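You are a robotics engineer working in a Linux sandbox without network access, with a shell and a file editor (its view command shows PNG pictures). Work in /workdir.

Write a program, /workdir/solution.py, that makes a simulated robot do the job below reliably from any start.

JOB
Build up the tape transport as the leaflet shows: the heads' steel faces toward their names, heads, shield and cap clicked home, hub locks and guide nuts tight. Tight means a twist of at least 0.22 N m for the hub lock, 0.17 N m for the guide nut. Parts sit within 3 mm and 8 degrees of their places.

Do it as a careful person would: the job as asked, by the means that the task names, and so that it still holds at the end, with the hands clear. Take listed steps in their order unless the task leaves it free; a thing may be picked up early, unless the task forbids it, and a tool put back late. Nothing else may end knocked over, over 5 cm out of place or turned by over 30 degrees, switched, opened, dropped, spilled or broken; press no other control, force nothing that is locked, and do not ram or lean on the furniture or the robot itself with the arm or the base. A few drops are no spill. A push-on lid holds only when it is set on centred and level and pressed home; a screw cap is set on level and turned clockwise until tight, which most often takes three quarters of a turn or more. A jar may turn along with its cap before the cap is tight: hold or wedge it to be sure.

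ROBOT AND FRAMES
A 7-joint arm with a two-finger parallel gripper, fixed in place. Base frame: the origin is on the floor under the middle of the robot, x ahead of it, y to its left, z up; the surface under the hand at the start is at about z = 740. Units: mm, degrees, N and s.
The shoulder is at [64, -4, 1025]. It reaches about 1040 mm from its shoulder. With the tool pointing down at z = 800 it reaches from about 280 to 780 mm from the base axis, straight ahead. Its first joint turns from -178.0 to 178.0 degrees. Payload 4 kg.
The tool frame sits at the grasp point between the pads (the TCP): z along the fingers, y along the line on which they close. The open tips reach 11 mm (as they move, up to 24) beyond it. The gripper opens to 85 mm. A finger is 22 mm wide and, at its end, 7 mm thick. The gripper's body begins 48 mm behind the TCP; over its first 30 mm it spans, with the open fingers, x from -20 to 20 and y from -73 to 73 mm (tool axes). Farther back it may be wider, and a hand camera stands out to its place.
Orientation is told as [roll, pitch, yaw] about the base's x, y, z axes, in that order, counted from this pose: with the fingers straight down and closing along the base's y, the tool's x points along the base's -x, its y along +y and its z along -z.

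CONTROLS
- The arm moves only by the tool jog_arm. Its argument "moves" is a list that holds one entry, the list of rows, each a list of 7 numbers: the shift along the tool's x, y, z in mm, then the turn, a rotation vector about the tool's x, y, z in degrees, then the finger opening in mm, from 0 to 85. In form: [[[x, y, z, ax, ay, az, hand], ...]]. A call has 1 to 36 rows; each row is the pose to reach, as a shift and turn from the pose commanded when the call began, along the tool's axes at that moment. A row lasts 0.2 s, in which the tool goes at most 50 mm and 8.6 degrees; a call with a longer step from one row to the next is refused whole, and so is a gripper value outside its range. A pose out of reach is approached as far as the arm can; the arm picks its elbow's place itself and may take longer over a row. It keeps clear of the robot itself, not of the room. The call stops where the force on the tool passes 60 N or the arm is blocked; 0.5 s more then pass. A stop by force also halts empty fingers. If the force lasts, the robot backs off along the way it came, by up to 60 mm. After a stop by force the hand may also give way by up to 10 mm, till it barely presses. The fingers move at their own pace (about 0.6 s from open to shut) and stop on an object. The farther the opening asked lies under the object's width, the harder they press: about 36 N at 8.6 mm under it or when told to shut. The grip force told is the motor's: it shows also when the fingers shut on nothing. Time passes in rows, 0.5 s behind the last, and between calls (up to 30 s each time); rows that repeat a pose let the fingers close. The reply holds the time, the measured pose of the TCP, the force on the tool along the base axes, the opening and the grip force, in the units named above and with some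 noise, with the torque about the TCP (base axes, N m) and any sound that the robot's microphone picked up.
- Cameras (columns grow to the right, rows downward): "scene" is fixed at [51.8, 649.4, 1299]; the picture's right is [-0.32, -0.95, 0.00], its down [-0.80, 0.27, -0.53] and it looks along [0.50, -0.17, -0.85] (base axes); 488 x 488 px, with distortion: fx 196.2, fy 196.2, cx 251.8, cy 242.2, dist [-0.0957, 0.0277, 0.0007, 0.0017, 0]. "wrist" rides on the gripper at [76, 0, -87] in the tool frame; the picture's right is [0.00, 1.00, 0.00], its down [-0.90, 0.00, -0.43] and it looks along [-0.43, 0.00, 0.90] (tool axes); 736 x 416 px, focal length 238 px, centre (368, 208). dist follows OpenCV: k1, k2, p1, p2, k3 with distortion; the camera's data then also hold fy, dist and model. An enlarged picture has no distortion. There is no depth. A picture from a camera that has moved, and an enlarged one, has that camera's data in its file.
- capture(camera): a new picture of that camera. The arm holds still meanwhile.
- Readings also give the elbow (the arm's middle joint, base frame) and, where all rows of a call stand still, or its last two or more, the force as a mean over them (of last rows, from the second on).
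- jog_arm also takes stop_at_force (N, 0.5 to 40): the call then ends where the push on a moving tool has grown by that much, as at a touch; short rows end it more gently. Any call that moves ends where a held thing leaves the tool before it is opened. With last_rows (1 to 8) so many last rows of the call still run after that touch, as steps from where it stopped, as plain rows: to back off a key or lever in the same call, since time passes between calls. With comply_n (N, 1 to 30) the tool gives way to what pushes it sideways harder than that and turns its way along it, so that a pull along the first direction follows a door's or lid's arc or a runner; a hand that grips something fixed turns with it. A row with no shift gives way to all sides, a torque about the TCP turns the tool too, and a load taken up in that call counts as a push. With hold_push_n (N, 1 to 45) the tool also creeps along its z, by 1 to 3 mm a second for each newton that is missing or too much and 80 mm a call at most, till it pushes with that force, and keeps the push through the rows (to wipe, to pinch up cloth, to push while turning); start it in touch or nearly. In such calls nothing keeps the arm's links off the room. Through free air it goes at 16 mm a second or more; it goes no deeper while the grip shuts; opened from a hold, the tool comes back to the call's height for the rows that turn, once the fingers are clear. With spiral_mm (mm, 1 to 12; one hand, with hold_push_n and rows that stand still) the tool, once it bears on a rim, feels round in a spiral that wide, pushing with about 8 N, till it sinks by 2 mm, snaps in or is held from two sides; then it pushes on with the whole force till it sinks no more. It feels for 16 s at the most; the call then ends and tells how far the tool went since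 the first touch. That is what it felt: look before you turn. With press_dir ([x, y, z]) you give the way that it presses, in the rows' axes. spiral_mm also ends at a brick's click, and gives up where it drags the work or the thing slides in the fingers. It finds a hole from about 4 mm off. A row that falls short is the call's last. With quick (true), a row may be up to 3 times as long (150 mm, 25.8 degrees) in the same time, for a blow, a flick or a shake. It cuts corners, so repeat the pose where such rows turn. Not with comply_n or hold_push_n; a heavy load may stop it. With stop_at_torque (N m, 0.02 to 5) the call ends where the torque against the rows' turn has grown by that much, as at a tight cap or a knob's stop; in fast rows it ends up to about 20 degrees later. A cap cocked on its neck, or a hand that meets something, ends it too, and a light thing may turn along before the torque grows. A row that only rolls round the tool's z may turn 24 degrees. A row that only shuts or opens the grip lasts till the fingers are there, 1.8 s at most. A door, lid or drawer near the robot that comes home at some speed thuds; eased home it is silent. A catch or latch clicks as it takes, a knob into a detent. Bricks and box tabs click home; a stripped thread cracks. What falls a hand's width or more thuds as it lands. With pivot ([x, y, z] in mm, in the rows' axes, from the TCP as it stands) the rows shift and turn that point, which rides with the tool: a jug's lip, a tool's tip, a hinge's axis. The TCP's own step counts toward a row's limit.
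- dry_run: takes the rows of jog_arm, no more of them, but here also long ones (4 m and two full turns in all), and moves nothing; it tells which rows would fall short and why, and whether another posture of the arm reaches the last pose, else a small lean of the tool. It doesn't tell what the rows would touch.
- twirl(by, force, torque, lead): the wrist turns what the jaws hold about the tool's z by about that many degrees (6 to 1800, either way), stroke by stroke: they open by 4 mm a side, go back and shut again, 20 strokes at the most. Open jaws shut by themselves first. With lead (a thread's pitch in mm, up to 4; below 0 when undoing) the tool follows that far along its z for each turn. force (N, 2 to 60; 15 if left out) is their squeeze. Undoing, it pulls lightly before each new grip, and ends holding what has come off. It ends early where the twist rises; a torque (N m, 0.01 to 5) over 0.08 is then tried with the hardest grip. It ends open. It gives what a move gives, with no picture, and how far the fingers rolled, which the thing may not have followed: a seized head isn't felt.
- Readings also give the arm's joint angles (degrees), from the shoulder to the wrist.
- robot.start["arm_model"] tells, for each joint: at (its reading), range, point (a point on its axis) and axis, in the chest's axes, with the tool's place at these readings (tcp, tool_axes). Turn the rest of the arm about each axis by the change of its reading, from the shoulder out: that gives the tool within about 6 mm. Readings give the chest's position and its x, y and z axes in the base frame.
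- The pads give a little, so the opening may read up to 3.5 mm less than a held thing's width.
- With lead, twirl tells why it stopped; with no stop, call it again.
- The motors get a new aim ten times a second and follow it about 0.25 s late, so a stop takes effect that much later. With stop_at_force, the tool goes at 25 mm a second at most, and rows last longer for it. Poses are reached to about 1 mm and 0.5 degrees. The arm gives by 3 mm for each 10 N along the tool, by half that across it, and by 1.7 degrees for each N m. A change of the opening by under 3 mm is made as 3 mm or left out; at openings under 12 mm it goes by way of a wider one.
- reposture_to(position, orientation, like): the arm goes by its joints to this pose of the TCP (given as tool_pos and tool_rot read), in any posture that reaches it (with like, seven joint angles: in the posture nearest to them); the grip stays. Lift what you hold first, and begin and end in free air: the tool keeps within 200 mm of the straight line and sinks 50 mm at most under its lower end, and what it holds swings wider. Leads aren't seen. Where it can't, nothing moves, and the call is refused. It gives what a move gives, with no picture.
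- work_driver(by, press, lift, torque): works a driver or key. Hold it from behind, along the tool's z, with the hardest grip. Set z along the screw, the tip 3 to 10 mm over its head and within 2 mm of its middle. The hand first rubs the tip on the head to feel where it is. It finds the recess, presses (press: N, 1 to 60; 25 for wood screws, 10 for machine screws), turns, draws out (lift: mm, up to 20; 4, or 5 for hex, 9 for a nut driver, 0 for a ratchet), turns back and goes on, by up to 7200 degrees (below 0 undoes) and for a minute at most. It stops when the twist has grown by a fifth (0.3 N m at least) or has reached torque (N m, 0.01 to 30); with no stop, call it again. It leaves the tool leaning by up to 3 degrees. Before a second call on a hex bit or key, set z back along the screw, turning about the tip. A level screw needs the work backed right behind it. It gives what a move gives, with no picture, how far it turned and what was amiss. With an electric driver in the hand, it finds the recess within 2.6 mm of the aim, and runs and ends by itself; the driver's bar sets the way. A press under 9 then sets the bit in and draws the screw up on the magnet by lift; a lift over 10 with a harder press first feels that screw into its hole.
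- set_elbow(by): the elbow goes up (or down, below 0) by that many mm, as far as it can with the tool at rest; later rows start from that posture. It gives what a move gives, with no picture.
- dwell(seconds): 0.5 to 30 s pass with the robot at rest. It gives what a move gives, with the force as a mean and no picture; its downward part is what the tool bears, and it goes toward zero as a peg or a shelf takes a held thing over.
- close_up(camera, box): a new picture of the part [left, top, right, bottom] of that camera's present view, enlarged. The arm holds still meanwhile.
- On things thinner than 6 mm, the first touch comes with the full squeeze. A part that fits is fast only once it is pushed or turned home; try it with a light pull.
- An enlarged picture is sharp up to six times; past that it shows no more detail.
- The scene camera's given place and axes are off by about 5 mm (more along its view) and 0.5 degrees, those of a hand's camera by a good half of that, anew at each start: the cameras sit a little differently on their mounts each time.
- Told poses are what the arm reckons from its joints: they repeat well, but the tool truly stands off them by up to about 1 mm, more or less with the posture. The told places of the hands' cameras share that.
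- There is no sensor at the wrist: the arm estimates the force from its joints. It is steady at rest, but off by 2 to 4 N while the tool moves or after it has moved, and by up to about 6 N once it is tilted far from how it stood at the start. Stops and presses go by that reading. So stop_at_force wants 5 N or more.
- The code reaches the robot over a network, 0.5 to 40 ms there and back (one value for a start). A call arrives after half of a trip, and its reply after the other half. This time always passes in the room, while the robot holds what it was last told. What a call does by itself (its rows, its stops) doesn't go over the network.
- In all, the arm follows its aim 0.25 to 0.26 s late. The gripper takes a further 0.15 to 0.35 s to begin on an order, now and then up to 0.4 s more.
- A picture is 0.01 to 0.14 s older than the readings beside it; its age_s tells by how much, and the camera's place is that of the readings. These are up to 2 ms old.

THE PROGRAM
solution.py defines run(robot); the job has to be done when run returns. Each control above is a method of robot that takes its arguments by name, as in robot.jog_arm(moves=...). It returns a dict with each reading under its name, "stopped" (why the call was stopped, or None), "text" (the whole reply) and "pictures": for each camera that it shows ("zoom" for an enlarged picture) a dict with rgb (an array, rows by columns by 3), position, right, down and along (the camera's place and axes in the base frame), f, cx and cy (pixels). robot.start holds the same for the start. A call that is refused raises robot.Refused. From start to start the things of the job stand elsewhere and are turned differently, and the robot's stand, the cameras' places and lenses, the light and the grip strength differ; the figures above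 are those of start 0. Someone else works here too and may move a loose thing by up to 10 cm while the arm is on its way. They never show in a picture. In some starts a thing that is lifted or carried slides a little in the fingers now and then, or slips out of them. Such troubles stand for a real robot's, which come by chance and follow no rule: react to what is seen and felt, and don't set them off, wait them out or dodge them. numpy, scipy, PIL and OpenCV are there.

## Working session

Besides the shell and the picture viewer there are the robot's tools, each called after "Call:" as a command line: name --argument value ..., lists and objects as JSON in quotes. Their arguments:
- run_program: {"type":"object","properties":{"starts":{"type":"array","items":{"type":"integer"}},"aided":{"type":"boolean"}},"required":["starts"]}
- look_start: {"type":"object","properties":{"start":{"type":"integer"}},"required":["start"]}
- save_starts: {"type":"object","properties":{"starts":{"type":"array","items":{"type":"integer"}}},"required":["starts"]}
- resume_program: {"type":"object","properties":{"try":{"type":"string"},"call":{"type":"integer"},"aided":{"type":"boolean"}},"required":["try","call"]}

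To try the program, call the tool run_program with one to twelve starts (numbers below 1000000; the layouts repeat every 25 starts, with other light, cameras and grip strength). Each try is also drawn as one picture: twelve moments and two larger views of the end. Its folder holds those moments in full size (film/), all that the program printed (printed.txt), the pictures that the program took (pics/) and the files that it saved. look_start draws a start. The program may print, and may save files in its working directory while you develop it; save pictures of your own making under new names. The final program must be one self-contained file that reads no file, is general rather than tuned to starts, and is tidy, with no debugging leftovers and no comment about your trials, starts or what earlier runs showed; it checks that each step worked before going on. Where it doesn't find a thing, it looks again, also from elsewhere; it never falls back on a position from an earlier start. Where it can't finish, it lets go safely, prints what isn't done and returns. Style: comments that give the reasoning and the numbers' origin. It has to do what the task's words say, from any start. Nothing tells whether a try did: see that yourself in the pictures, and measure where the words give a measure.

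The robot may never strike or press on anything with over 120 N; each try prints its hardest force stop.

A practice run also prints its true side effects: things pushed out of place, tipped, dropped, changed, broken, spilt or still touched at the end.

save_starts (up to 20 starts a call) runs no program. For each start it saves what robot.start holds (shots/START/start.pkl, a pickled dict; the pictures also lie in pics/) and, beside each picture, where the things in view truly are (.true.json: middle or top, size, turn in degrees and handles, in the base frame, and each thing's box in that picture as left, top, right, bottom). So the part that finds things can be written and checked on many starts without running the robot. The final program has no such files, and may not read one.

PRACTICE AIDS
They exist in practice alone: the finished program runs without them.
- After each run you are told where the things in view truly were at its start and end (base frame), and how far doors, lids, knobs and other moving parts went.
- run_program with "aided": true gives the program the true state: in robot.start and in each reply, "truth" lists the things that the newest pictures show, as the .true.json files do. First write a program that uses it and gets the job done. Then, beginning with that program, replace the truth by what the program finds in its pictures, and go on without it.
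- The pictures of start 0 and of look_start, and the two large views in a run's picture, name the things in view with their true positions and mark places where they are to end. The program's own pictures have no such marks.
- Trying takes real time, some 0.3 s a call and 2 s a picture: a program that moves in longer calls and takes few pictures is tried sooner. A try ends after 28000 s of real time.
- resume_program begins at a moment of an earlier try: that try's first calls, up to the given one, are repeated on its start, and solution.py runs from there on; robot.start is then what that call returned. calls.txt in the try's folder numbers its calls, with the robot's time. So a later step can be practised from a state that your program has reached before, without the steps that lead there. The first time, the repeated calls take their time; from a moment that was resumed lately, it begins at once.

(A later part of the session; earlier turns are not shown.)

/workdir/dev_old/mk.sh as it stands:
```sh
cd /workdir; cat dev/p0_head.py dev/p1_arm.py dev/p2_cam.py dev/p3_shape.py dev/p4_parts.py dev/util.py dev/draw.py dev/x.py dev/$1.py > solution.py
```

```bash
cd /workdir && ls dev && wc -l dev/p*.py && cat dev/mk.sh && cat dev/p7_look.py
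```

```text
bak
base.py
bundle.py
dbg.py
deck0.py
deckfit.pkl
decks.pkl
draw.py
e1.py
e10.py
e11.py
e12.py
e13.py
e14.py
e2.py
e3.py
e4.py
e5.py
e6.py
e7.py
e8.py
e9.py
ed.py
k.py
l.sh
last_solution.py
lib0.py
m.py
mat0.py
mats.pkl
mk.sh
mont.py
mount3.pkl
p0_head.py
p1_arm.py
p2_cam.py
p3_shape.py
p4_parts.py
p5_find.py
p6_world.py
p7_look.py
p8_plan.py
p9_work.py
q.sh
rect.py
resume.txt
s.py
t.py
t2.py
thead.py
things0.pkl
things12.pkl
things13.pkl
things16.pkl
things19.pkl
things2.pkl
things5.pkl
things7.pkl
things9.pkl
tr.py
tstock.py
util.py
v.py
x.py
    75 dev/p0_head.py
   177 dev/p1_arm.py
   100 dev/p2_cam.py
   259 dev/p3_shape.py
   194 dev/p4_parts.py
   234 dev/p5_find.py
    57 dev/p6_world.py
   229 dev/p7_look.py
   177 dev/p8_plan.py
   415 dev/p9_work.py
  1917 total
cd /workdir; cat dev/p[0-9]_*.py dev/dbg.py dev/$1.py > solution.py; python3 -m py_compile solution.py
# What is known before a fit, as spreads along and about three axes (mm, radians). They are set about ten
# times tighter than the true doubt, as the many points of one edge don't err independently.
LEVEL = (30, 30, 0.01, 1e-5, 1e-5, 0.1)                # the mat: anywhere, but flat on the table
RESTING = (3, 3, 0.02, 0.002, 0.002, 0.05)             # on the ground: free to slide and turn there
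STANDING = (0.3, 0.3, 0.03, 0.0002, 0.0002, 0.002)     # the deck or the rack, since it was last measured
SEATED = (0.3, 0.3, 1, 0.02, 0.02, 0.02)               # on a post: free to slide along it
GRIPPED = (1, 0.1, 0.02, 0.001, 0.01, 0.002)           # between the pads, in the tool's axes
SLID = (3, 0.1, 0.5, 0.001, 0.05, 0.002)               # the same, once it has slid there


def outward(point):
    return unit(np.asarray(point) * (1, 1, 0))


def hanging(ahead, lean=0.0, roll=0.0):
    """Tool axes with the fingers down and the camera on the side `ahead`, leaning that way and rolled."""
    return turn(np.cross(ahead, UP), lean) @ np.c_[ahead, np.cross(ahead, UP), -UP] @ turn(UP, roll)


class Bench:
    """The arm, its camera and what is known of the things on the table."""

    def __init__(self, robot):
        self.robot, self.arm = robot, Arm(robot)
        self.lens = View(robot.start["pictures"]["wrist"])
        self.camera = inv(self.arm.pose) @ self.lens.told          # its told place in the tool frame
        self.mount, self.white = np.eye(4), np.ones(3)
        self.things = []
        self.held = self.hold = None                               # the thing in the hand, and its pose there
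        self.deck = self.mat = self.leaflet = None
        self.vantage = self.first_views = None                     # from where the first overview was taken, and its pictures
        self.mistaken = []                                         # finds that a close look did not bear out
        self.dropped = set()                                       # kinds that may have fallen onto the deck
        self.asides = itertools.cycle((0, -40, 40))                # angles of joint 1 at which the arm may wait
        self.taken = None                                          # a spot on the mat that proved not to be free
        self.snags = []                                            # tool poses with which a part could not be taken

    def relief(self, without=None, margin=2):
        return Relief([thing for thing in self.things if thing is not without and thing is not self.held], margin)

    def covers(self, without=None):
        return [(thing.shape, thing.pose) for thing in self.things
                if thing not in (without, self.held, self.mat)]

    def outline(self, opening):
        """Points on the hand at this opening, or on the hand and what it holds."""
        if self.held:
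            return np.vstack([apply(self.hold, self.held.shape.points[::4]), hand_points(round(self.arm.width))])
        return hand_points(round(opening))

    def inboard(self, poses):
        """A way for a carried part that swings no nearer to the table's front edge than it has to."""
        y = apply(inv(self.mat.pose), poses[:, :3, 3])[:, 1]
        return frame(p=np.outer((min(y[0], y[-1], TABLE_FRONT + 100) - y).clip(0), self.mat.pose[:3, 1])) @ poses

    def travel(self, T, opening=None, least_rise=0.0):
        """Goes to a pose by the lowest way that keeps the hand and what it holds clear of everything."""
        arm = self.arm
        opening = arm.opening if opening is None else min(opening, 85.0)
        points, relief = self.outline(max(arm.width, opening)), self.relief(margin=10)
        for attempt in range(3):                   # rows that fell short may have done so only on the way
            if attempt == 2 or arm.tangled():
                arm.untangle()
            for rise, drop in sorted(itertools.product((0, 30, 70, 120, 200), repeat=2), key=sum):
                up, over, down = arm.route(T, max(rise, least_rise), drop)
                over = self.inboard(over) if self.held and attempt == 0 else over
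                if relief.clears(over[np.r_[:len(over):6, -1]], points, 14).all():
                    break
            if arm.follow(paced([*up, *over, *down]) + [T, T], opening):
                DEBUG('joints', arm)
                return arm.lift_elbow()
            if arm.reply["stopped"] and "robot's body" not in arm.reply["stopped"]:
                reason = f"the {self.held.kind.name} slipped out" if "left the tool" in arm.reply["stopped"] else "the hand was stopped"
                raise Setback(reason, arm.pose[:3, 3])
        arm.kin.barred.append(arm.kin.wrist(T))
        raise Setback("a pose was out of reach")

    def picture(self, point=None, half=None):
        """A picture from the wrist: the whole view, or enlarged to `half` mm to each side of a point."""
        if point is None:
            shot = self.robot.capture(camera="wrist")["pictures"]["wrist"]
        else:
            local = apply(inv(self.arm.pose @ self.camera @ self.mount), point)
            size = np.array(self.lens.rgb.shape[1::-1])
            side = size / size[0] * np.clip(half * self.lens.f / max(local[2], 1), size[0] / 12, size[0] / 2)
            middle = np.clip(local[:2] / max(local[2], 1) * self.lens.f + self.lens.centre, side, size - side)
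            box = [round(v) for v in (*(middle - side), *(middle + side))]
            shot = self.robot.close_up(camera="wrist", box=box)["pictures"]["zoom"]
        view = View(shot, self.mount, self.white)
        # The camera's told place strays from the tool's by half a millimetre with the posture, and
        # moves go by the tool's. The picture's axes are told more finely, though.
        self.arm.pose = frame(view.told[:3, :3] @ self.camera[:3, :3].T, self.arm.pose[:3, 3])
        view.told = self.arm.pose @ self.camera
        view.pose = view.told @ self.mount
        view.covers = [(hand_shape(round(self.arm.width)), self.arm.pose)]
        if self.held:
            view.covers.append((self.held.shape, self.arm.pose @ self.hold))
        return view

    def stance(self, R, point, distance):
        """The tool pose with axes R that has a point straight ahead of the camera."""
        return frame(R, point - R @ apply(self.camera, distance * UP))

    def overview(self, mat):
        """Pictures of the whole work area from 42 cm above it, at twice the camera's plain scale."""
        views = []
        for x, y, lean in ((-340, -70, 8), (-340, 60, 21), (0, 60, 21), (0, -70, 8), (360, -70, 8), (360, 60, 21)):
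            R = hanging(mat[:3, 1], lean)
            tools = frame(R, apply(mat, [(share * x, y, 420) for share in (1, 0.85, 0.6)]) - R @ self.camera[:3, 3])
            self.travel(tools[np.argmin(self.arm.kin.strain(tools) + (0, 0.5, 3))], 85)
            ahead = self.arm.pose @ self.camera
            views.append(self.picture(apply(ahead, (0.1 * x, -120, 420)), 325))
            if (x, y) == (0, 60):
                wide = self.picture()
        return views, wide

    def survey(self):
        """Finds the mat with the scene camera, then all the rest with the wrist camera."""
        if self.arm.reply is not self.robot.start:       # looking again: the arm goes out of the scene camera's way
            self.travel(self.arm.kin.poses(np.array([[next(self.asides), 15, 0, 85, 0, 80, 0]]))[0])
        score, mat = find_mat(View(self.robot.capture(camera="scene")["pictures"]["scene"]))
        if score < 0.25:                                 # about 0.6 with the mat in plain view
            raise Setback("the mat was not found")
        views, wide = self.overview(mat)
        table = apply(mat, [(x, y, TABLE_TOP - MAT_TOP) for x in (*range(-560, -460, 10), *range(460, 560, 10))
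                            for y in range(-120, 200, 10)]).reshape(20, -1, 3)
        greys = np.vstack([view.plan(view.rgb, table)[view.sees(table)] for view in views]) + 1.0
        self.white = np.median(greys / greys.mean(1, keepdims=True), 0)
        for view in views:
            view.white = self.white
        score, deck = identify(DECK, views, mat[:3, 3], 120)[0]
        if score < 0.3:
            raise Setback("the deck was not found")
        self.deck, self.mat = Thing(DECK, deck), Thing(MAT, mat)
        self.leaflet = Thing(LEAFLET, find_leaflet([wide], mat, [(DECK.shape, deck)]))
        self.things = [self.mat, self.deck, self.leaflet]
        self.calibrate(views)
        # The scene picture leaves the mat up to 25 mm off, and other things' edges run beside its own.
        mats = [fit_pose(MAT.shape, mat @ shift(x, y), views, (14, 9, 5, 3, 1.5), self.covers(), (mat, mat, LEVEL))
                for x, y in itertools.product(range(-24, 25, 12), repeat=2)]
        self.mat.pose = max(mats, key=lambda pose: edge_support(MAT.shape, pose, views, self.covers(), slack=1.5))
        DEBUG('survey', self, views, wide)
        self.take_stock(views)
        self.vantage, self.first_views = mat, views
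        for view in views:
            view.cached = view.tints = None

    def calibrate(self, views):
        """With the deck as a target, seen from six more sides, finds how the camera sits on the hand."""
        deck, close = self.deck.pose, []
        for lean, roll, distance in ((0, 140, 300), (25, 60, 220), (-12, 0, 240), (25, -60, 220), (0, -140, 300), (0, -70, 200)):
            tools = np.array([self.stance(hanging(outward(deck[:3, 3]), lean + more, roll), deck[:3, 3], distance)
                              for more in (0, 10, -10, 20, -20)])
            self.travel(tools[np.argmin(self.arm.kin.strain(tools) + (0, 0.3, 0.3, 0.8, 0.8))])
            close.append(self.picture(deck[:3, 3], 200))
        deck, mount = fit_mount(DECK.shape, deck, views + close, self.mount, (8, 6, 4, 3, 2, 1.2))
        height = DECK_TOP - (MAT_TOP - TABLE_TOP) / 2 * (angle(deck[:3, 2], UP) > 0.7)      # tilted: two feet off the mat
        self.deck.pose, self.mount = fit_mount(DECK.shape, deck, views + close, mount, (1.2, 0.8, 0.5), height)
        for view in views:
            view.pose = view.told @ self.mount
        DEBUG('calibrate', self, views, close)
        if edge_support(DECK.shape, self.deck.pose, close) < 0.52:       # about 0.68 for a true fit
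            raise Setback("the pictures of the deck did not agree")

    def ground(self, points):
        """The points, set down on the deck, the mat or the table."""
        z = np.full(points.shape[:-1], TABLE_TOP)
        for thing in (self.mat, self.deck):
            for box in thing.shape.boxes:
                local = apply(inv(thing.pose), np.concatenate([points[..., :2], z[..., None]], -1))
                inside = ((local[..., :2] > box[[0, 2]]) & (local[..., :2] < box[[1, 3]])).all(-1)
                z = z + inside * np.maximum(box[5] - local[..., 2], 0)
        return np.concatenate([points[..., :2], z[..., None]], -1)

    def footings(self, kind, point, without=None):
        """Where a part may rest near a point: on the ground, or if it fell, at any height of what stands round there."""
        if kind not in self.dropped:
            return [self.ground(point)]
        heights = self.relief(without).height(level_grid(point, 3, 7))
        return [np.r_[point[:2], z] for z in np.arange(heights.min(), heights.max() + 6, 12)]

    def rested(self, shape, pose, doubt=4):
        """A pose freed of the errors in lean (degrees) and height (mm) that the pictures leave."""
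        flat = unit(np.where(np.abs(pose[2, :3]) < math.radians(doubt), 0, pose[2, :3]))
        R = swing(pose[:3, :3] @ flat, UP) @ pose[:3, :3]
        pose = frame(R, apply(pose, shape.middle) - R @ shape.middle)
        points = apply(pose, shape.points)
        gap = (points[:, 2] - self.ground(points)[:, 2]).min() - 0.2
        return shift(z=-gap) @ pose if gap < doubt else pose

    def plausible(self, thing):
        """Whether a find is on the table, shares no room with a known thing or a post's foot, and was not ruled out."""
        posts = np.c_[DECK.shape.rounds[:, :2], DECK.shape.rounds[:, 3] + 3]
        return (apply(inv(self.mat.pose), thing.middle)[1] > TABLE_FRONT
                and thing.shape.distance(apply(inv(thing.pose) @ self.deck.pose, posts)).min() > -2
                and not any(thing.overlaps(other) for other in self.things if other not in (self.mat, self.held))
                and not any(other.kind is thing.kind and np.linalg.norm(other.middle - thing.middle) < 15
                            and thing.score < 1.2 * other.score for other in self.mistaken))

    def lacking(self, kind):
        return STOCK[kind] - sum(thing.kind is kind for thing in self.things)

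    def take_stock(self, views, earlier=None):
        """Looks in these pictures for the things whose places are not known: large ones first, doubtful ones last."""
        grid = self.ground(apply(self.mat.pose, level_grid((10, 50, 0), Chart.CELL, 290, 126))) + 8 * UP
        on_deck, doubtful = grid[..., 2] > MAT_TOP + 20, []
        charts = [(Chart(views, grid, ~on_deck, 1.0), STOCK)]
        if earlier:                # high enough to pass over the rack and the shield
            charts.insert(0, (ChangeChart(views, earlier, grid + 6 * UP, 1.4), STOCK))
        elif self.dropped:         # on the deck or its posts, where sockets and printing look much like parts
            charts += [(Chart(views, grid + rise * UP, on_deck, 0.8), self.dropped) for rise in (0, 34)]
        for chart, kinds in charts:
            for kind in filter(self.lacking, kinds):
                for spot in chart.spots(kind, self.lacking(kind) + 5, self.covers()):
                    finds = [Thing(kind, self.rested(kind.shape, pose), score * chart.trust)
                             for footing in self.footings(kind, spot)
                             for score, pose in identify(kind, views, footing, max(12, kind.shape.size / 2), self.covers())]
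                    thing = max(filter(self.plausible, finds), key=lambda thing: thing.score, default=None)
                    DEBUG('cand', kind, thing, chart, spot)
                    if thing:
                        thing.doubtful = thing.score < kind.sure or chart.trust < 1
                        (doubtful if thing.doubtful else self.things).append(thing)
                    if not self.lacking(kind):
                        break
        for thing in sorted(doubtful, key=lambda thing: thing.kind.sure - thing.score):
            if thing.score > 0.5 * thing.kind.sure and self.lacking(thing.kind) and self.plausible(thing):
                self.things.append(thing)
```

```bash
cd /workdir && cat dev/p0_head.py dev/p1_arm.py dev/p2_cam.py
```

```text
"""Builds up the tape transport with one arm and its wrist camera."""
import contextlib
import functools
import itertools
import math
import re

import cv2
import numpy as np
from scipy import sparse
from scipy.spatial.transform import Rotation

X, Y, UP = np.eye(3)
FLIP = np.diag([-1.0, 1.0, -1.0])        # tool axes at roll = pitch = yaw = 0


def unit(v):
    v = np.asarray(v, float)
    return v / np.maximum(np.linalg.norm(v, axis=-1, keepdims=True), 1e-12)


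def turn(axis, degrees):
    return Rotation.from_rotvec(unit(axis) * math.radians(degrees)).as_matrix()


def swing(a, b):
    """The shortest rotation that takes direction a to direction b."""
    axis = np.cross(a, b)
    if np.linalg.norm(axis) < 1e-9:
        axis = np.cross(a, np.eye(3)[np.argmin(np.abs(a))])
    return turn(axis, angle(a, b))


def angle(a, b):
    return math.degrees(math.acos(np.clip(unit(a) @ unit(b), -1, 1)))


def heading(degrees):
    return np.array([math.cos(math.radians(degrees)), math.sin(math.radians(degrees)), 0.0])


def frame(R=np.eye(3), p=(0, 0, 0)):
    """A pose, or an array of poses, from rotations and places."""
    T = np.zeros(np.broadcast_shapes(np.shape(R)[:-2], np.shape(p)[:-1]) + (4, 4))
    T[..., :3, :3], T[..., :3, 3], T[..., 3, 3] = R, p, 1
    return T


def shift(x=0.0, y=0.0, z=0.0):
    return frame(p=(x, y, z))


def along(axis, distance, T):
    return frame(p=distance * axis) @ T


def inv(T):
    return frame(T[:3, :3].T, -T[:3, :3].T @ T[:3, 3])


def apply(T, points):
    return np.asarray(points, float) @ T[:3, :3].T + T[:3, 3]


def twist(v):
    """A small motion: three shifts in mm, then a rotation vector in radians."""
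    return frame(Rotation.from_rotvec(v[3:]).as_matrix(), v[:3])


def apart(A, B):
    """Distance (mm) and angle (degrees) between two poses."""
    cos = (np.trace(A[:3, :3].T @ B[:3, :3]) - 1) / 2
    return np.linalg.norm(A[:3, 3] - B[:3, 3]), math.degrees(math.acos(np.clip(cos, -1, 1)))


class Setback(Exception):
    """A step did not go as planned; the hand is made free and the step is begun again."""

    def __init__(self, reason, place=None, weight=1):
        super().__init__(reason)
        self.place = place        # where a new look may clear the matter up
        self.weight = weight      # how much of the patience for one step it uses up


def spins(axis, degrees):
    return Rotation.from_rotvec(np.outer(np.radians(degrees), axis)).as_matrix()


class Kinematics:
    """The arm with its elbow up, as a ball shoulder, a hinge and a ball wrist: right to about 1 cm."""

    def __init__(self, start):
        model = start["arm_model"]
        points = np.array(model["point"]) + start["chest position"]
        tcp = np.array(model["tcp"]) + start["chest position"]
        self.shoulder = np.array([points[0, 0], points[0, 1], points[1, 2]])
        self.upper = np.linalg.norm(points[3] - points[1])
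        self.fore = np.linalg.norm(points[5] - points[3])
        self.hand = np.linalg.norm(tcp - points[5])
        self.barred = []           # places of the wrist that the arm could not reach

    def wrist(self, T):
        """The wrist's middle, counted from the shoulder."""
        return T[..., :3, 3] - self.hand * T[..., :3, 2] - self.shoulder

    def spare(self, T):
        return self.upper + self.fore - np.linalg.norm(self.wrist(T), axis=-1)

    def joints(self, T):
        """Joint angles for tool poses (n, 4, 4). Joint 6 keeps its sign: a wrist that goes through straight may flip."""
        x, y, z = self.wrist(T).T
        a, b, d = self.upper, self.fore, np.sqrt(x * x + y * y + z * z)
        q1 = np.degrees(np.arctan2(y, x))
        q2 = np.degrees(np.arctan2(np.hypot(x, y), z) - np.arccos(np.clip((a * a + d * d - b * b) / (2 * a * d), -1, 1)))
        q4 = np.degrees(np.arccos(np.clip((d * d - a * a - b * b) / (2 * a * b), -1, 1)))
        W = (spins(UP, q1) @ spins(Y, q2 + q4)).transpose(0, 2, 1) @ T[:, :3, :3] * (-1, -1, 1)
        q5 = -np.arctan2(W[:, 1, 2], W[:, 0, 2])
        q6 = np.arccos(np.clip(W[:, 2, 2], -1, 1))
        q7 = -np.arctan2(W[:, 2, 1], -W[:, 2, 0])
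        return np.c_[q1, q2, 0 * q1, q4, np.degrees(np.c_[q5, q6, q7])]

    def poses(self, q):
        upper = spins(UP, q[:, 0]) @ spins(Y, q[:, 1])
        fore = upper @ spins(Y, q[:, 3])
        R = fore @ spins(UP, -q[:, 4]) @ spins(Y, q[:, 5]) @ spins(UP, -q[:, 6]) * (-1, -1, 1)
        return frame(R, self.shoulder + self.upper * upper[:, :, 2] + self.fore * fore[:, :, 2] + self.hand * R[:, :, 2])

    def strain(self, T):
        """A cost for each pose that grows toward the joints' ends, full stretch and a straight wrist.

        It also grows as joint 1 nears 95 degrees: from there on the elbow has to dodge the mast on the robot's stand.
        """
        q, wrist = np.abs(self.joints(T)), self.wrist(T)
        shares = np.c_[(q[:, 0] - 80) / 25, (60 - self.spare(T)) / 48, (260 - np.hypot(*wrist[:, :2].T)) / 80,
                       (q[:, 3] - 125) / 15, (q[:, 4] - 80) / 50, (q[:, 5] - 95) / 17, (38 - q[:, 5]) / 20,
                       (q[:, 6] - 100) / 62].clip(0)
        cost = (shares ** 2).sum(1) + 3 * shares[:, 0] ** 2 + (q[:, 6] / 300) ** 2
        for place in self.barred:
            cost += 6 * (np.linalg.norm(wrist - place, axis=1) < 80)
        return np.where(shares.max(1) > 1, np.inf, cost)


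def line(A, B, step=40.0):
    """Poses from A to B in rows of at most `step` mm and 7 degrees."""
    gap, turned = apart(A, B)
    n = math.ceil(max(gap / step, turned / 7, 1e-6))
    share = np.arange(1, n + 1)[:, None] / n
    spin = Rotation.from_matrix(A[:3, :3].T @ B[:3, :3]).as_rotvec()
    return list(frame(A[:3, :3] @ Rotation.from_rotvec(share * spin).as_matrix(), A[:3, 3] + share * (B - A)[:3, 3]))


def paced(path):
    """Rows along a finely sampled path, with a gentle start and stop."""
    length = np.cumsum([0] + [max(np.divide(apart(A, B), (43, 7.6))) for A, B in zip(path, path[1:])])
    n = math.ceil(length[-1] + 1.9)
    speed = np.minimum(1, 0.35 * np.minimum(np.arange(1, n + 1), np.arange(n, 0, -1)))
    marks = np.cumsum(speed) / speed.sum() * length[-1]
    return [path[i] for i in np.searchsorted(length, marks[:-1])] + [path[-1]]


class Arm:
    """Sends the tool through poses, which are 4 x 4 frames in the base frame.

    Rows count from the pose last commanded (`aim`), which friction in the joints leaves some
    tenths of a millimetre from the measured one (`pose`).
    """

    def __init__(self, robot):
        self.robot = robot
        self.kin = Kinematics(robot.start)
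        self.opening, self.clicked = 85.0, False
        self.note(robot.start)

    def note(self, reply, aim=None):
        self.reply, self.width = reply, reply["grip_width"]
        R = Rotation.from_euler("xyz", reply["tool_rot"], degrees=True).as_matrix() @ FLIP
        self.pose = frame(R, reply["tool_pos"])
        self.clicked |= bool(re.search("heard.*snap", reply["text"]))
        self.aim = self.pose if aim is None or reply["stopped"] or "out of reach" in reply["text"] else aim
        return reply

    def follow(self, path, opening=None, **options):
        """Runs the rows; tells whether all of them ran."""
        self.opening = self.opening if opening is None else min(opening, 85.0)
        for poses in np.split(np.array(path), range(36, len(path), 36)):
            steps = inv(self.aim) @ poses
            rows = np.c_[steps[:, :3, 3], Rotation.from_matrix(steps[:, :3, :3]).as_rotvec(degrees=True),
                         np.full(len(steps), self.opening)]
            self.note(self.robot.jog_arm(moves=[rows.tolist()], **options), poses[-1])
            if self.aim is self.pose:
                return False
        return True

    def move(self, T, step=40.0, opening=None, **options):
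        return self.follow(line(self.aim, T, step), opening, **options)

    def grip(self, opening):
        self.follow([self.aim], opening)

    def push(self, way, force):
        """Pushes on until something clicks, or with that force; then takes the load off again."""
        for _ in range(6):
            more = force + way @ self.reply["force"]
            if self.clicked or more < 3 or not self.move(along(way, 7, self.aim), 0.8, stop_at_force=min(max(more, 7), 40)):
                break
            DEBUG('push', self)
        self.move(self.pose)

    def feel(self, way, force):
        """Feels round for the hole, and pushes into it."""
        self.note(self.robot.jog_arm(moves=[[[0, 0, 0, 0, 0, 0, self.opening]] * 4], hold_push_n=force, spiral_mm=4,
                                     press_dir=(way @ self.aim[:3, :3]).tolist()))

    def raised(self, T, rise):
        """A pose lifted, and drawn in where that would take it out of reach."""
        T = shift(z=rise) @ T
        return frame(p=-unit(self.kin.wrist(T) * (1, 1, 0)) * max(0, 15 - self.kin.spare(T))) @ T if rise else T

    def route(self, T, rise, drop):
        """Up, over by the joints' shortest way, which rolls the wrist the right way round, and down."""
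        A, B = self.raised(self.aim, rise), self.raised(T, drop)
        qa, qb = self.kin.joints(np.array([A, B]))
        over = self.kin.poses(np.linspace(qa, qb, math.ceil(np.abs(qb - qa).sum() * 3) + 2))
        return [self.aim, *line(self.aim, A, 2)], np.array([A, *over[1:-1], B]), line(B, T, 2)

    def lift_elbow(self):
        """Rolling the tool swings the elbow aside bit by bit; this brings it back to the top."""
        if abs(self.reply["joint angles"][2]) > 32:
            aim = self.aim
            self.note(self.robot.set_elbow(by=300))
            self.move(aim)

    def tangled(self):
        """Whether the shoulder or the wrist has flipped over, which leaves the joints less room than `Kinematics` reckons."""
        q = self.reply["joint angles"]
        return abs(q[2]) > 110 or q[5] < 0

    def untangle(self):
        """Goes to a plain posture by short stages: first the wrist up high, then its own joints."""
        DEBUG('untangle', self.reply["joint angles"], self.kin.joints(self.pose[None])[0])
        self.move(self.raised(self.aim, max(900 - self.aim[2, 3], 1)))
        now = np.r_[self.kin.joints(self.pose[None])[0, :4], self.reply["joint angles"][4:]]
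        usual = np.r_[np.clip(now[0], -80, 80), 24, 0, 79, 0, 77, 0]
        high = np.r_[usual[:4], now[4:]]
        stages = np.vstack([np.linspace(now, high, 3)[1:], np.linspace(high, usual, 5)[1:]])
        for q, T in zip(stages, self.kin.poses(stages)):
            rpy = Rotation.from_matrix(T[:3, :3] @ FLIP).as_euler("xyz", degrees=True)
            with contextlib.suppress(self.robot.Refused):        # a later stage may still have a way
                self.note(self.robot.reposture_to(position=T[:3, 3].tolist(), orientation=rpy.tolist(), like=q.tolist()))
            DEBUG('stage', q, self.reply["joint angles"], self.pose[:3, 3])


# The colours of the things: middle and half width of the hue (degrees), and the least saturation.
HUES = {"red": (-2, 15, 0.28), "orange": (21, 12, 0.36), "wood": (28, 14, 0.22), "brass": (51, 21, 0.26),
        "green": (138, 40, 0.08), "blue": (220, 22, 0.14)}


def ramp(value, none, full):
    return np.clip((value - none) / (full - none), 0, 1)


def blur(image, sigma):
    return cv2.GaussianBlur(image, (0, 0), sigma)


class View:
    """A picture with its camera; `pose` takes camera axes (right, down, along) to the base frame."""

    def __init__(self, picture, mount=np.eye(4), white=np.ones(3)):
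        self.rgb = picture["rgb"]
        self.f, self.fy = picture["f"], picture.get("fy", picture["f"])
        self.centre = np.array([picture["cx"], picture["cy"]], float)
        self.dist = picture.get("dist")
        axes = Rotation.from_matrix(np.c_[picture["right"], picture["down"], picture["along"]]).as_matrix()
        self.told = frame(axes, picture["position"])
        self.pose = self.told @ mount
        self.white = white
        self.covers = []            # bodies in front of the scene, as (shape, pose)
        self.cached = self.tints = None

    def gradients(self):
        """Colour gradients, evened out between light and shade, and the size of their grain."""
        if self.cached is None:
            image = blur(self.rgb.astype(np.float32), 0.8)
            level = blur(image.mean(2), 6)[..., None]
            gain = 1 / (8 * np.sqrt(level + 20) * 10)
            gx, gy = (cv2.Sobel(image, cv2.CV_32F, *d) * gain for d in ((1, 0), (0, 1)))
            grain = np.median(np.linalg.norm(gx[::3, ::3], axis=2))
            self.cached = gx, gy, max(1.2 * grain, 0.006)
        return self.cached

    def project(self, points):
        local = apply(inv(self.pose), points)
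        xy = local[..., :2] / np.maximum(local[..., 2:], 1.0)
        if self.dist is not None:
            k1, k2, p1, p2, k3 = self.dist
            x, y = xy[..., 0], xy[..., 1]
            r2 = x * x + y * y
            gain = 1 + r2 * (k1 + r2 * (k2 + r2 * k3))
            xy = np.stack([x * gain + 2 * p1 * x * y + p2 * (r2 + 2 * x * x),
                           y * gain + 2 * p2 * x * y + p1 * (r2 + 2 * y * y)], -1)
        return xy * [self.f, self.fy] + self.centre - 0.5

    def ray(self, pixels):
        xy = (np.asarray(pixels, float) + 0.5 - self.centre) / [self.f, self.fy]
        return unit(np.concatenate([xy, np.ones_like(xy[..., :1])], -1) @ self.pose[:3, :3].T)

    def inside(self, pixels, margin=1):
        h, w = self.rgb.shape[:2]
        return ((pixels >= margin) & (pixels <= np.array([w, h]) - 1 - margin)).all(-1)

    def sees(self, points, covers=()):
        """Whether points lie in the picture with none of the covers in front of them."""
        eye = self.pose[:3, 3]
        seen = self.inside(self.project(points), 3) & ((points - eye) @ self.pose[:3, 2] > 30)
        for shape, pose in (*self.covers, *covers):
            local, origin = apply(inv(pose), points[seen]), apply(inv(pose), eye)
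            near = np.linalg.norm(np.cross(unit(local - origin), shape.middle - origin), axis=-1) < shape.size
            if near.any():
                near[near] = shape.hides(local[near], origin)
                seen[seen] = ~near
        return seen

    def plan(self, image, points):
        """An image of the picture's size, laid onto a grid of points (rows, columns, 3)."""
        pixels = self.project(points).astype(np.float32)
        row, column = points.shape[0] // 2, points.shape[1] // 2
        stride = np.linalg.norm(pixels[row, column] - pixels[row, column - 1])
        if stride > 1.2:
            image = blur(image, min(0.4 * stride, 5))
        return cv2.remap(image, pixels, None, cv2.INTER_LINEAR, borderMode=cv2.BORDER_REPLICATE)

    def tint(self, name):
        """How well each pixel suits a colour, from 0 to 1; `white` takes the cast out first."""
        if self.tints is None:
            image = blur(self.rgb.astype(np.float32), 1.0) / self.white.astype(np.float32)
            hue, value = cv2.cvtColor(image, cv2.COLOR_RGB2HSV)[..., 0], image.max(2)
            chroma = value - image.min(2)
            small = cv2.resize(value, None, fx=0.1, fy=0.1, interpolation=cv2.INTER_AREA).clip(0, 255)
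            level = cv2.resize(cv2.medianBlur(small.astype(np.uint8), 31), value.shape[::-1]) + np.float32(5)
            rich = chroma / (value + 15)
            self.tints = {key: np.exp(-(((hue - middle + 180) % 360 - 180) / width) ** 4) * ramp(rich, low, low + 0.14)
                          for key, (middle, width, low) in HUES.items()}
            self.tints["black"] = ramp(value / level, 0.85, 0.55) * ramp(chroma / level, 0.16, 0.08)
            self.tints["steel"] = ramp(rich, 0.28, 0.18)           # mirrors the room: dark or bright
            self.tints["pale"] = self.tints["steel"] * ramp(value / level, 0.7, 1.05)
            self.tints["brass"] = np.maximum(self.tints["brass"], ramp(value - chroma / 2, 195, 220))    # or glare
            self.tints["bright"] = ramp(rich, 0.45, 0.3) * ramp(value / np.percentile(level, 20), 1.2, 1.6)
            self.tints = {key: np.uint8(255 * tint) for key, tint in self.tints.items()}
        return self.tints[name] / np.float32(255)
```

```bash
cd /workdir && cat dev/p4_parts.py dev/p6_world.py
```

```text
# All sizes were measured with the wrist camera. Outlines lie a little inside the chamfered edges.
TABLE_TOP, MAT_TOP, DECK_TOP = 740.0, 748.0, 788.3
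TABLE_FRONT = -200         # the table's near edge, from the middle of the mat

# The deck's frame lies on its top, x along the long side, the heads' names toward -y.
SPINDLES = [(-100, 66), (100, 66)]
GUIDES = [(-148, -50), (148, -50)]
SOCKETS = [(-52, -30), (-10, -30), (32, -30)]
SHIELD_POSTS = [(-80, -30), (60, -30)]
PIN = (82, -94)
SLOTS = [(-60, 0), (0, 0), (60, 0)]


class Kind:
    """A sort of thing: its shape and colour, the attitudes that the search tries, and how it is held.

    grips: (frame, half width, half height, thickness, cost) of each pair of faces that the pads may
    close on, along the frame's y; on a round part the pads touch along a line, which has no width.
    alike: the turns that leave it looking the same.
    """

    def __init__(self, name, shape, attitudes=(), tint=None, grips=(), alike=(np.eye(4),)):
        self.name, self.shape, self.attitudes, self.tint = name, shape, np.array(attitudes), tint
        self.grips, self.alike = grips, np.array(alike)
        self.round = not len(shape.boxes)
        self.sure = 0.38 if shape.size > 35 else 0.58 if self.round else 0.48      # scores that look-alikes stay under


def leanings(tilts):
    """Rotations that lean the upright by these angles, in directions about 14 degrees apart."""
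    return [turn(heading(way), tilt) for tilt in tilts
            for way in np.linspace(0, 360, max(1, round(26 * math.sin(math.radians(tilt)))), endpoint=False)]


def spun(rests, step, around=360):
    return [turn(UP, yaw) @ rest for rest in rests for yaw in np.arange(0, around, step)]


def turned(name, tint, steps, tilts, band, thickness, bores, pitch=1.5, blind=None):
    """A round part from its steps (radius, top), starting at z = 0; the pads hold it on a band (from, to).

    A `blind` bore ends at that height, where a groove runs round the part.
    """
    feet = [0] + [top for _, top in steps]
    rings = [(0, 0, r, 0) for r in bores] + [(0, 0, steps[0][0], blind) if blind else (0, 0, r, feet[-1]) for r in bores]
    shape = Shape([(0, 0, r, foot, top) for (r, top), foot in zip(steps, feet)], tints=[tint] * len(steps),
                  rings=rings, pitch=pitch, least=12 if blind else 3)
    alike = frame(spins(UP, np.arange(0, 360, 15)))
    if len(steps) == 1 and not blind:
        alike = [*alike, *(frame(turn(X, 180), feet[-1] * UP) @ alike)]
    grips = [(shift(z=np.mean(band)), 0, np.ptp(band) / 2, thickness, 0)]
    if len(steps) == 1:
        grips.append((frame(turn(X, 90), (0, 0, feet[-1] / 2)), 6, 6, feet[-1], 0))
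    return Kind(name, shape, leanings(tilts), tint, grips, alike)


def head(name, tint):
    """A head's frame lies under its body, in the middle of the peg; the steel face looks along -y.

    That face mirrors the mat and shows no clear edges, so it is mostly the peg that tells the attitude,
    and a grip from face to back is best: it settles what the camera measures least well.
    """
    shape = Shape(boxes=[(-9.7, 9.7, -6.9, 10.7, 0.3, 21.6), (-5.6, 5.6, -3.15, 3.15, -6.8, 0.3)],
                  curves=[[heading(a) * (9.8, -5.8, 0) + (0, -7, z) for a in range(12, 180, 12)] for z in (0.3, 21.6)],
                  plain=[(-8.4, 8.4, -10.2, -6.9, 0.5, 21.4), (-4.5, 4.5, -12.6, -10.2, 0.5, 21.4)],
                  tints=[tint, "brass"], pitch=1.8, least=10)
    rests = [turn(axis, 90) for axis in (X, -X, Y, -Y)] + [turn(X, 180), np.eye(3)]
    tipped = [turn(heading(way), tilt) @ rest for rest in rests for tilt, step in ((18, 90), (36, 90))
              for way in range(0, 360, step)] + [turn(heading(way), 26) @ rest for rest in rests for way in range(45, 360, 90)]
    grips = [(frame(turn(UP, yaw), (0, -1, 11)), 4, 11, 24, 0) for yaw in (0, 180)]
    grips += [(frame(turn(UP, yaw), (0, 1, 11)), 8, 11, 20, 1.5) for yaw in (90, 270)]
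    grips += [(frame(turn(X, roll), (0, 0, 7.4)), 6, 4, 29, 0) for roll in (90, 270)]
    return Kind(name, shape, spun(rests, 10) + spun(tipped, 20), tint, grips)


DECK = Kind("deck", Shape(
    rounds=[(*p, *size) for p in SPINDLES for size in ((10.3, 0, 3), (3.9, 3, 51.2))]
    + [(*p, *size) for p in GUIDES for size in ((7.9, 0, 4), (2.9, 4, 47.3))]
    + [(*p, *size) for p in SHIELD_POSTS for size in ((5, 0, 35.4), (3, 35.4, 43.3))]
    + [(82, -68, 7.6, 0, 4), (82, -68, 3.9, 4, 27.5), (*PIN, 2.9, 5, 30.3)],
    boxes=[(-179.2, 179.2, -124.2, 124.2, -4, 0), (-68, 48, -44, -16, 0, 8), (29.7, 90.3, -101.3, -86.7, 0, 5)],
    plain=[(-179.2, 179.2, -124.2, 124.2, -40, -4)], rings=[(*p, 49.3, 0) for p in SPINDLES],
    panels=[(x - 6.55, x + 6.55, y - 4.15, y + 4.15, 8) for x, y in SOCKETS]
    + [(x - 19.15, x + 19.15, -68.4, -56.1, 0) for x, _ in SOCKETS],
    tints=[None] * 15 + ["bright", "black"], pitch=3), spun([np.eye(3)], 3), "bright")
RACK = Kind("rack", Shape(boxes=[(-85, 85, -18, 18, 0, 10)], tints=["wood"],
                          panels=[(x - 6.6, x + 6.6, -4.15, 4.15, 10) for x, _ in SLOTS]), spun([np.eye(3)], 3, 180), "wood")
MAT = Kind("mat", Shape(boxes=[(-439.5, 439.5, -159.5, 159.5, -8, 0)], pitch=8))
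LEAFLET = Kind("leaflet", Shape(boxes=[(-220, 220, -5, 300, -30, 7)], pitch=12))
LEAFLET_SLOPE = 62

ANY_TILT = (0, 13, 26, 39, 55, 72, 90)
REEL = turned("reel table", "steel", [(44.5, 6), (15.4, 20)], (0, 6, 12, 24, 36, 48, 61, 75), (6.5, 20), 32, [4.8], pitch=2)
ADAPTOR = turned("hub adaptor", "black", [(37.8, 8), (24.8, 30)], (0, 8, 16, 28, 40, 54, 70, 87, 104, 120), (10, 30), 50, [4.7], pitch=2)
LOCK = turned("hub lock", "orange", [(16, 16)], ANY_TILT, (2, 16), 32, [4.4])
FLANGE = turned("guide flange", "steel", [(15.6, 8)], ANY_TILT, (0, 8), 32, [3.9])
SLEEVE = turned("guide sleeve", "pale", [(10.4, 15.6)], ANY_TILT, (0.5, 15.6), 21, [3.5])
NUT = turned("guide nut", "brass", [(12.1, 13)], ANY_TILT, (1.5, 13), 24.5, [3.8])
ROLLER = turned("pinch roller", "black", [(18, 15.4)], ANY_TILT, (1, 15.4), 36, [3.5, 7.6])
CAP = turned("cap", "red", [(10.8, 12.6)], ANY_TILT + (108, 125, 141, 160, 180), (0.5, 12.6), 22, [3.6], blind=10)
SHIELD = Kind("shield", Shape(boxes=[(-80, 80, -16.9, 16.9, 0.2, 11.8)], tints=["blue"],
                              rings=[(x, 0, 3.6, z) for x in (-70, 70) for z in (0.2, 11.8)]),
              spun([turn(X, roll) for roll in (0, -15, 15, -30, 30, -60, 60, 90)] + [turn(Y, -12), turn(Y, 12)], 3, 180), "blue",
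              [(shift(z=6), 9, 6, 34, 0)], frame(spins(UP, [0, 180])))
HEADS = ERASE, RECORD, PLAY = head("erase head", "black"), head("record head", "red"), head("play head", "green")
STOCK = {RACK: 1, SHIELD: 1, REEL: 2, ADAPTOR: 2, ROLLER: 1, LOCK: 2, NUT: 2, SLEEVE: 2, FLANGE: 4, CAP: 1, RECORD: 1,
         PLAY: 1, ERASE: 1}


def reach_of(width):
    """How far the fingertips stand beyond the TCP; they swing on links of 57 mm."""
    return 24 - 57.15 * (0.996 - math.sqrt(1 - ((width / 2 - 5.2) / 57.15) ** 2))


def hand_boxes(width):
    """The two fingers from tip to knuckle, the palm, then with 5 mm to spare: body, camera, housings and wrist."""
    w, tip = width / 2, reach_of(width)
    finger = [(11, w, w + 7.5, tip - 14, tip), (11, w, w + 10, tip - 26, tip - 14), (11, w, w + 15, tip - 38, tip - 26),
              (19.5, min(w, 12), w + 32, -78, tip - 38)]
    return [(-x, x, *sorted((s * y0, s * y1)), z0, z1) for x, y0, y1, z0, z1 in finger for s in (-1, 1)] + [
        (-20, 20, -40, 40, -78, -54), (-45, 45, -48, 48, -142, -74), (45, 109, -27, 27, -130, -74),
        (-80, 95, -53, 53, -200, -135), (-53, 53, -53, 53, -355, -200)]


@functools.lru_cache(None)
def hand_shape(width):
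    return Shape(boxes=hand_boxes(width)[:10], pitch=40)


@functools.lru_cache(None)
def hand_points(width):
    """Points on the hand, tips first, close enough together that no post fits between them."""
    clouds = []
    for number, box in enumerate(hand_boxes(width)):
        step = 3.7 if number < 4 else 6.5 if number < 11 else 11
        axes = [np.linspace(low, high, math.ceil((high - low) / step) + 1) for low, high in np.reshape(box, (3, 2))]
        points = np.stack(np.meshgrid(*axes), -1).reshape(-1, 3)
        clouds.append(points[((points == box[0::2]) | (points == box[1::2])).any(1)])
    return np.vstack(clouds)


@functools.lru_cache(None)
def grasp_families(kind):
    """All ways to hold a part, as (thickness, tool poses in the part's frame, their costs), best first.

    Within a family the tool leans alike about the closing line, and differs in depth and side shift.
    The more of the held faces lies well within the pads, the lower the cost.
    """
    families = []
    for (faces, half_width, half_height, thickness, cost), lean in itertools.product(kind.grips, np.arange(-180, 180, 7.5)):
        contact = apply(faces, [(x * half_width, 0, z * half_height) for x in (-1, 0, 1) for z in np.linspace(-0.95, 0.95, 20)])
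        tip, fingers, found = reach_of(thickness), hand_points(round(thickness + 5))[:450], []
        for side, depth in itertools.product((0, -3.5, 3.5, -7, 7), np.arange(half_height - 1.6, -5, -1.25)):
            grasp = faces @ frame(turn(Y, lean) @ FLIP) @ shift(x=side, z=depth - tip)
            x, _, z = apply(inv(grasp), contact).T
            share = np.mean(ramp(np.abs(x), 10.5, 8) * ramp(tip - z, 0, 2.5))
            if share > 0.28 and kind.shape.distance(apply(grasp, fingers)).min() > 1.2:
                found.append((cost - 2 * math.log(share) + 0.04 * abs(side), grasp))
        if found:
            costs, grasps = zip(*sorted(found, key=lambda item: item[0]))
            families.append((thickness, np.array(grasps), costs))
    return families


class Seat:
    """Where a part goes on the deck or the rack, and how it is made fast there.

    z is the height of its underside when it is home, mouth that at which it first meets its post
    or socket. A screwed part has a torque to reach and a thread's pitch.
    """

    def __init__(self, kind, xy, z, mouth, click=False, torque=0.0, pitch=0.0, base=DECK, yaw=0):
        self.kind, self.pose, self.mouth, self.base = kind, frame(turn(UP, yaw), (*xy, z)), mouth, base
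        self.depth = mouth - z
        self.entry = 0.9 if click and kind in HEADS else 4        # sunk by that much, it has found its hole
        self.click, self.torque, self.pitch = click, torque, pitch


# The leaflet's steps in their order. The torques asked lie well over those needed (0.22 and 0.17 N m).
STEPS = [
    *(Seat(REEL, xy, 3, 52) for xy in SPINDLES),
    *(Seat(ADAPTOR, xy, 9, 52) for xy in SPINDLES),
    *(Seat(LOCK, xy, 39, 52, torque=0.34, pitch=1.25) for xy in SPINDLES),
    *(Seat(kind, xy, 8, 15, click=True) for kind, xy in zip(HEADS, SOCKETS)),
    Seat(SHIELD, np.mean(SHIELD_POSTS, 0), 35, 44, click=True),
    *(Seat(FLANGE, xy, 4, 48) for xy in GUIDES),
    *(Seat(SLEEVE, xy, 12, 48) for xy in GUIDES),
    *(Seat(FLANGE, xy, 28, 48) for xy in GUIDES),
    *(Seat(NUT, xy, 36, 48, torque=0.27, pitch=1.0) for xy in GUIDES),
    Seat(ROLLER, PIN, 5, 31),
    Seat(CAP, PIN, 21, 31, click=True),
]


class Thing:
    """A thing whose pose is known. `seat` is set while it sits on one, `fast` once it is clicked in or tight."""

    def __init__(self, kind, pose, score=1.0):
        self.kind, self.shape, self.pose, self.score = kind, kind.shape, pose, score
        self.seat = self.cached = None
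        self.fast = self.doubtful = False

    @property
    def middle(self):
        return apply(self.pose, self.shape.middle)

    def overlaps(self, other):
        """Whether they share their middle, or more than an eighth of either one's skin lies within the other."""
        gap = np.linalg.norm(self.middle - other.middle)
        return gap < 5 or gap < 2 * (self.shape.size + other.shape.size) and any(
            (b.shape.distance(apply(inv(b.pose) @ a.pose, a.shape.skin[:, :3])) < -1.0).mean() > 0.12
            for a, b in ((self, other), (other, self)))

    def heights(self):
        """The corner (x, y) and the heights of its top on a 1 mm grid."""
        if self.cached is None or np.abs(self.cached[0] - self.pose)[:3].max() > 1e-3:
            points = apply(self.pose, self.shape.points)
            low, high = np.floor(points.min(0) - 4).astype(int), np.ceil(points.max(0) + 4).astype(int)
            above = np.stack(np.mgrid[low[0]:high[0], low[1]:high[1], high[2]:high[2] + 1], -1)[:, :, 0]
            depth = self.shape.entry(apply(inv(self.pose), above), -self.pose[2, :3])
            self.cached = self.pose, low[:2], (high[2] - depth).astype(np.float32)
        return self.cached[1:]


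class Relief:
    """The height of all that stands on the table, widened by a margin; the hand has to stay above it."""

    CORNER = np.array([-700, -1300])

    def __init__(self, things, margin=2):
        self.top = np.full((2100, 2600), TABLE_TOP, np.float32)
        for thing in things:
            corner, heights = thing.heights()
            x, y = corner - self.CORNER
            patch = self.top[x:x + heights.shape[0], y:y + heights.shape[1]]
            np.maximum(patch, heights, out=patch)
        self.top = cv2.dilate(self.top, cv2.getStructuringElement(cv2.MORPH_ELLIPSE, (2 * margin + 1,) * 2))

    def height(self, points):
        x, y = np.moveaxis(np.rint(points[..., :2] - self.CORNER).astype(int), -1, 0)
        return self.top[x.clip(0, self.top.shape[0] - 1), y.clip(0, self.top.shape[1] - 1)]

    def clears(self, poses, points, gap):
        """For each pose, whether all points that ride with it lie at least `gap` above the relief."""
        left = np.arange(len(poses))
        for chunk in np.split(points, [150, 600]):
            placed = chunk @ poses[left, :3, :3].transpose(0, 2, 1) + poses[left, None, :3, 3]
            left = left[(placed[..., 2] - self.height(placed) >= gap).all(1)]
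        return np.isin(np.arange(len(poses)), left)
```

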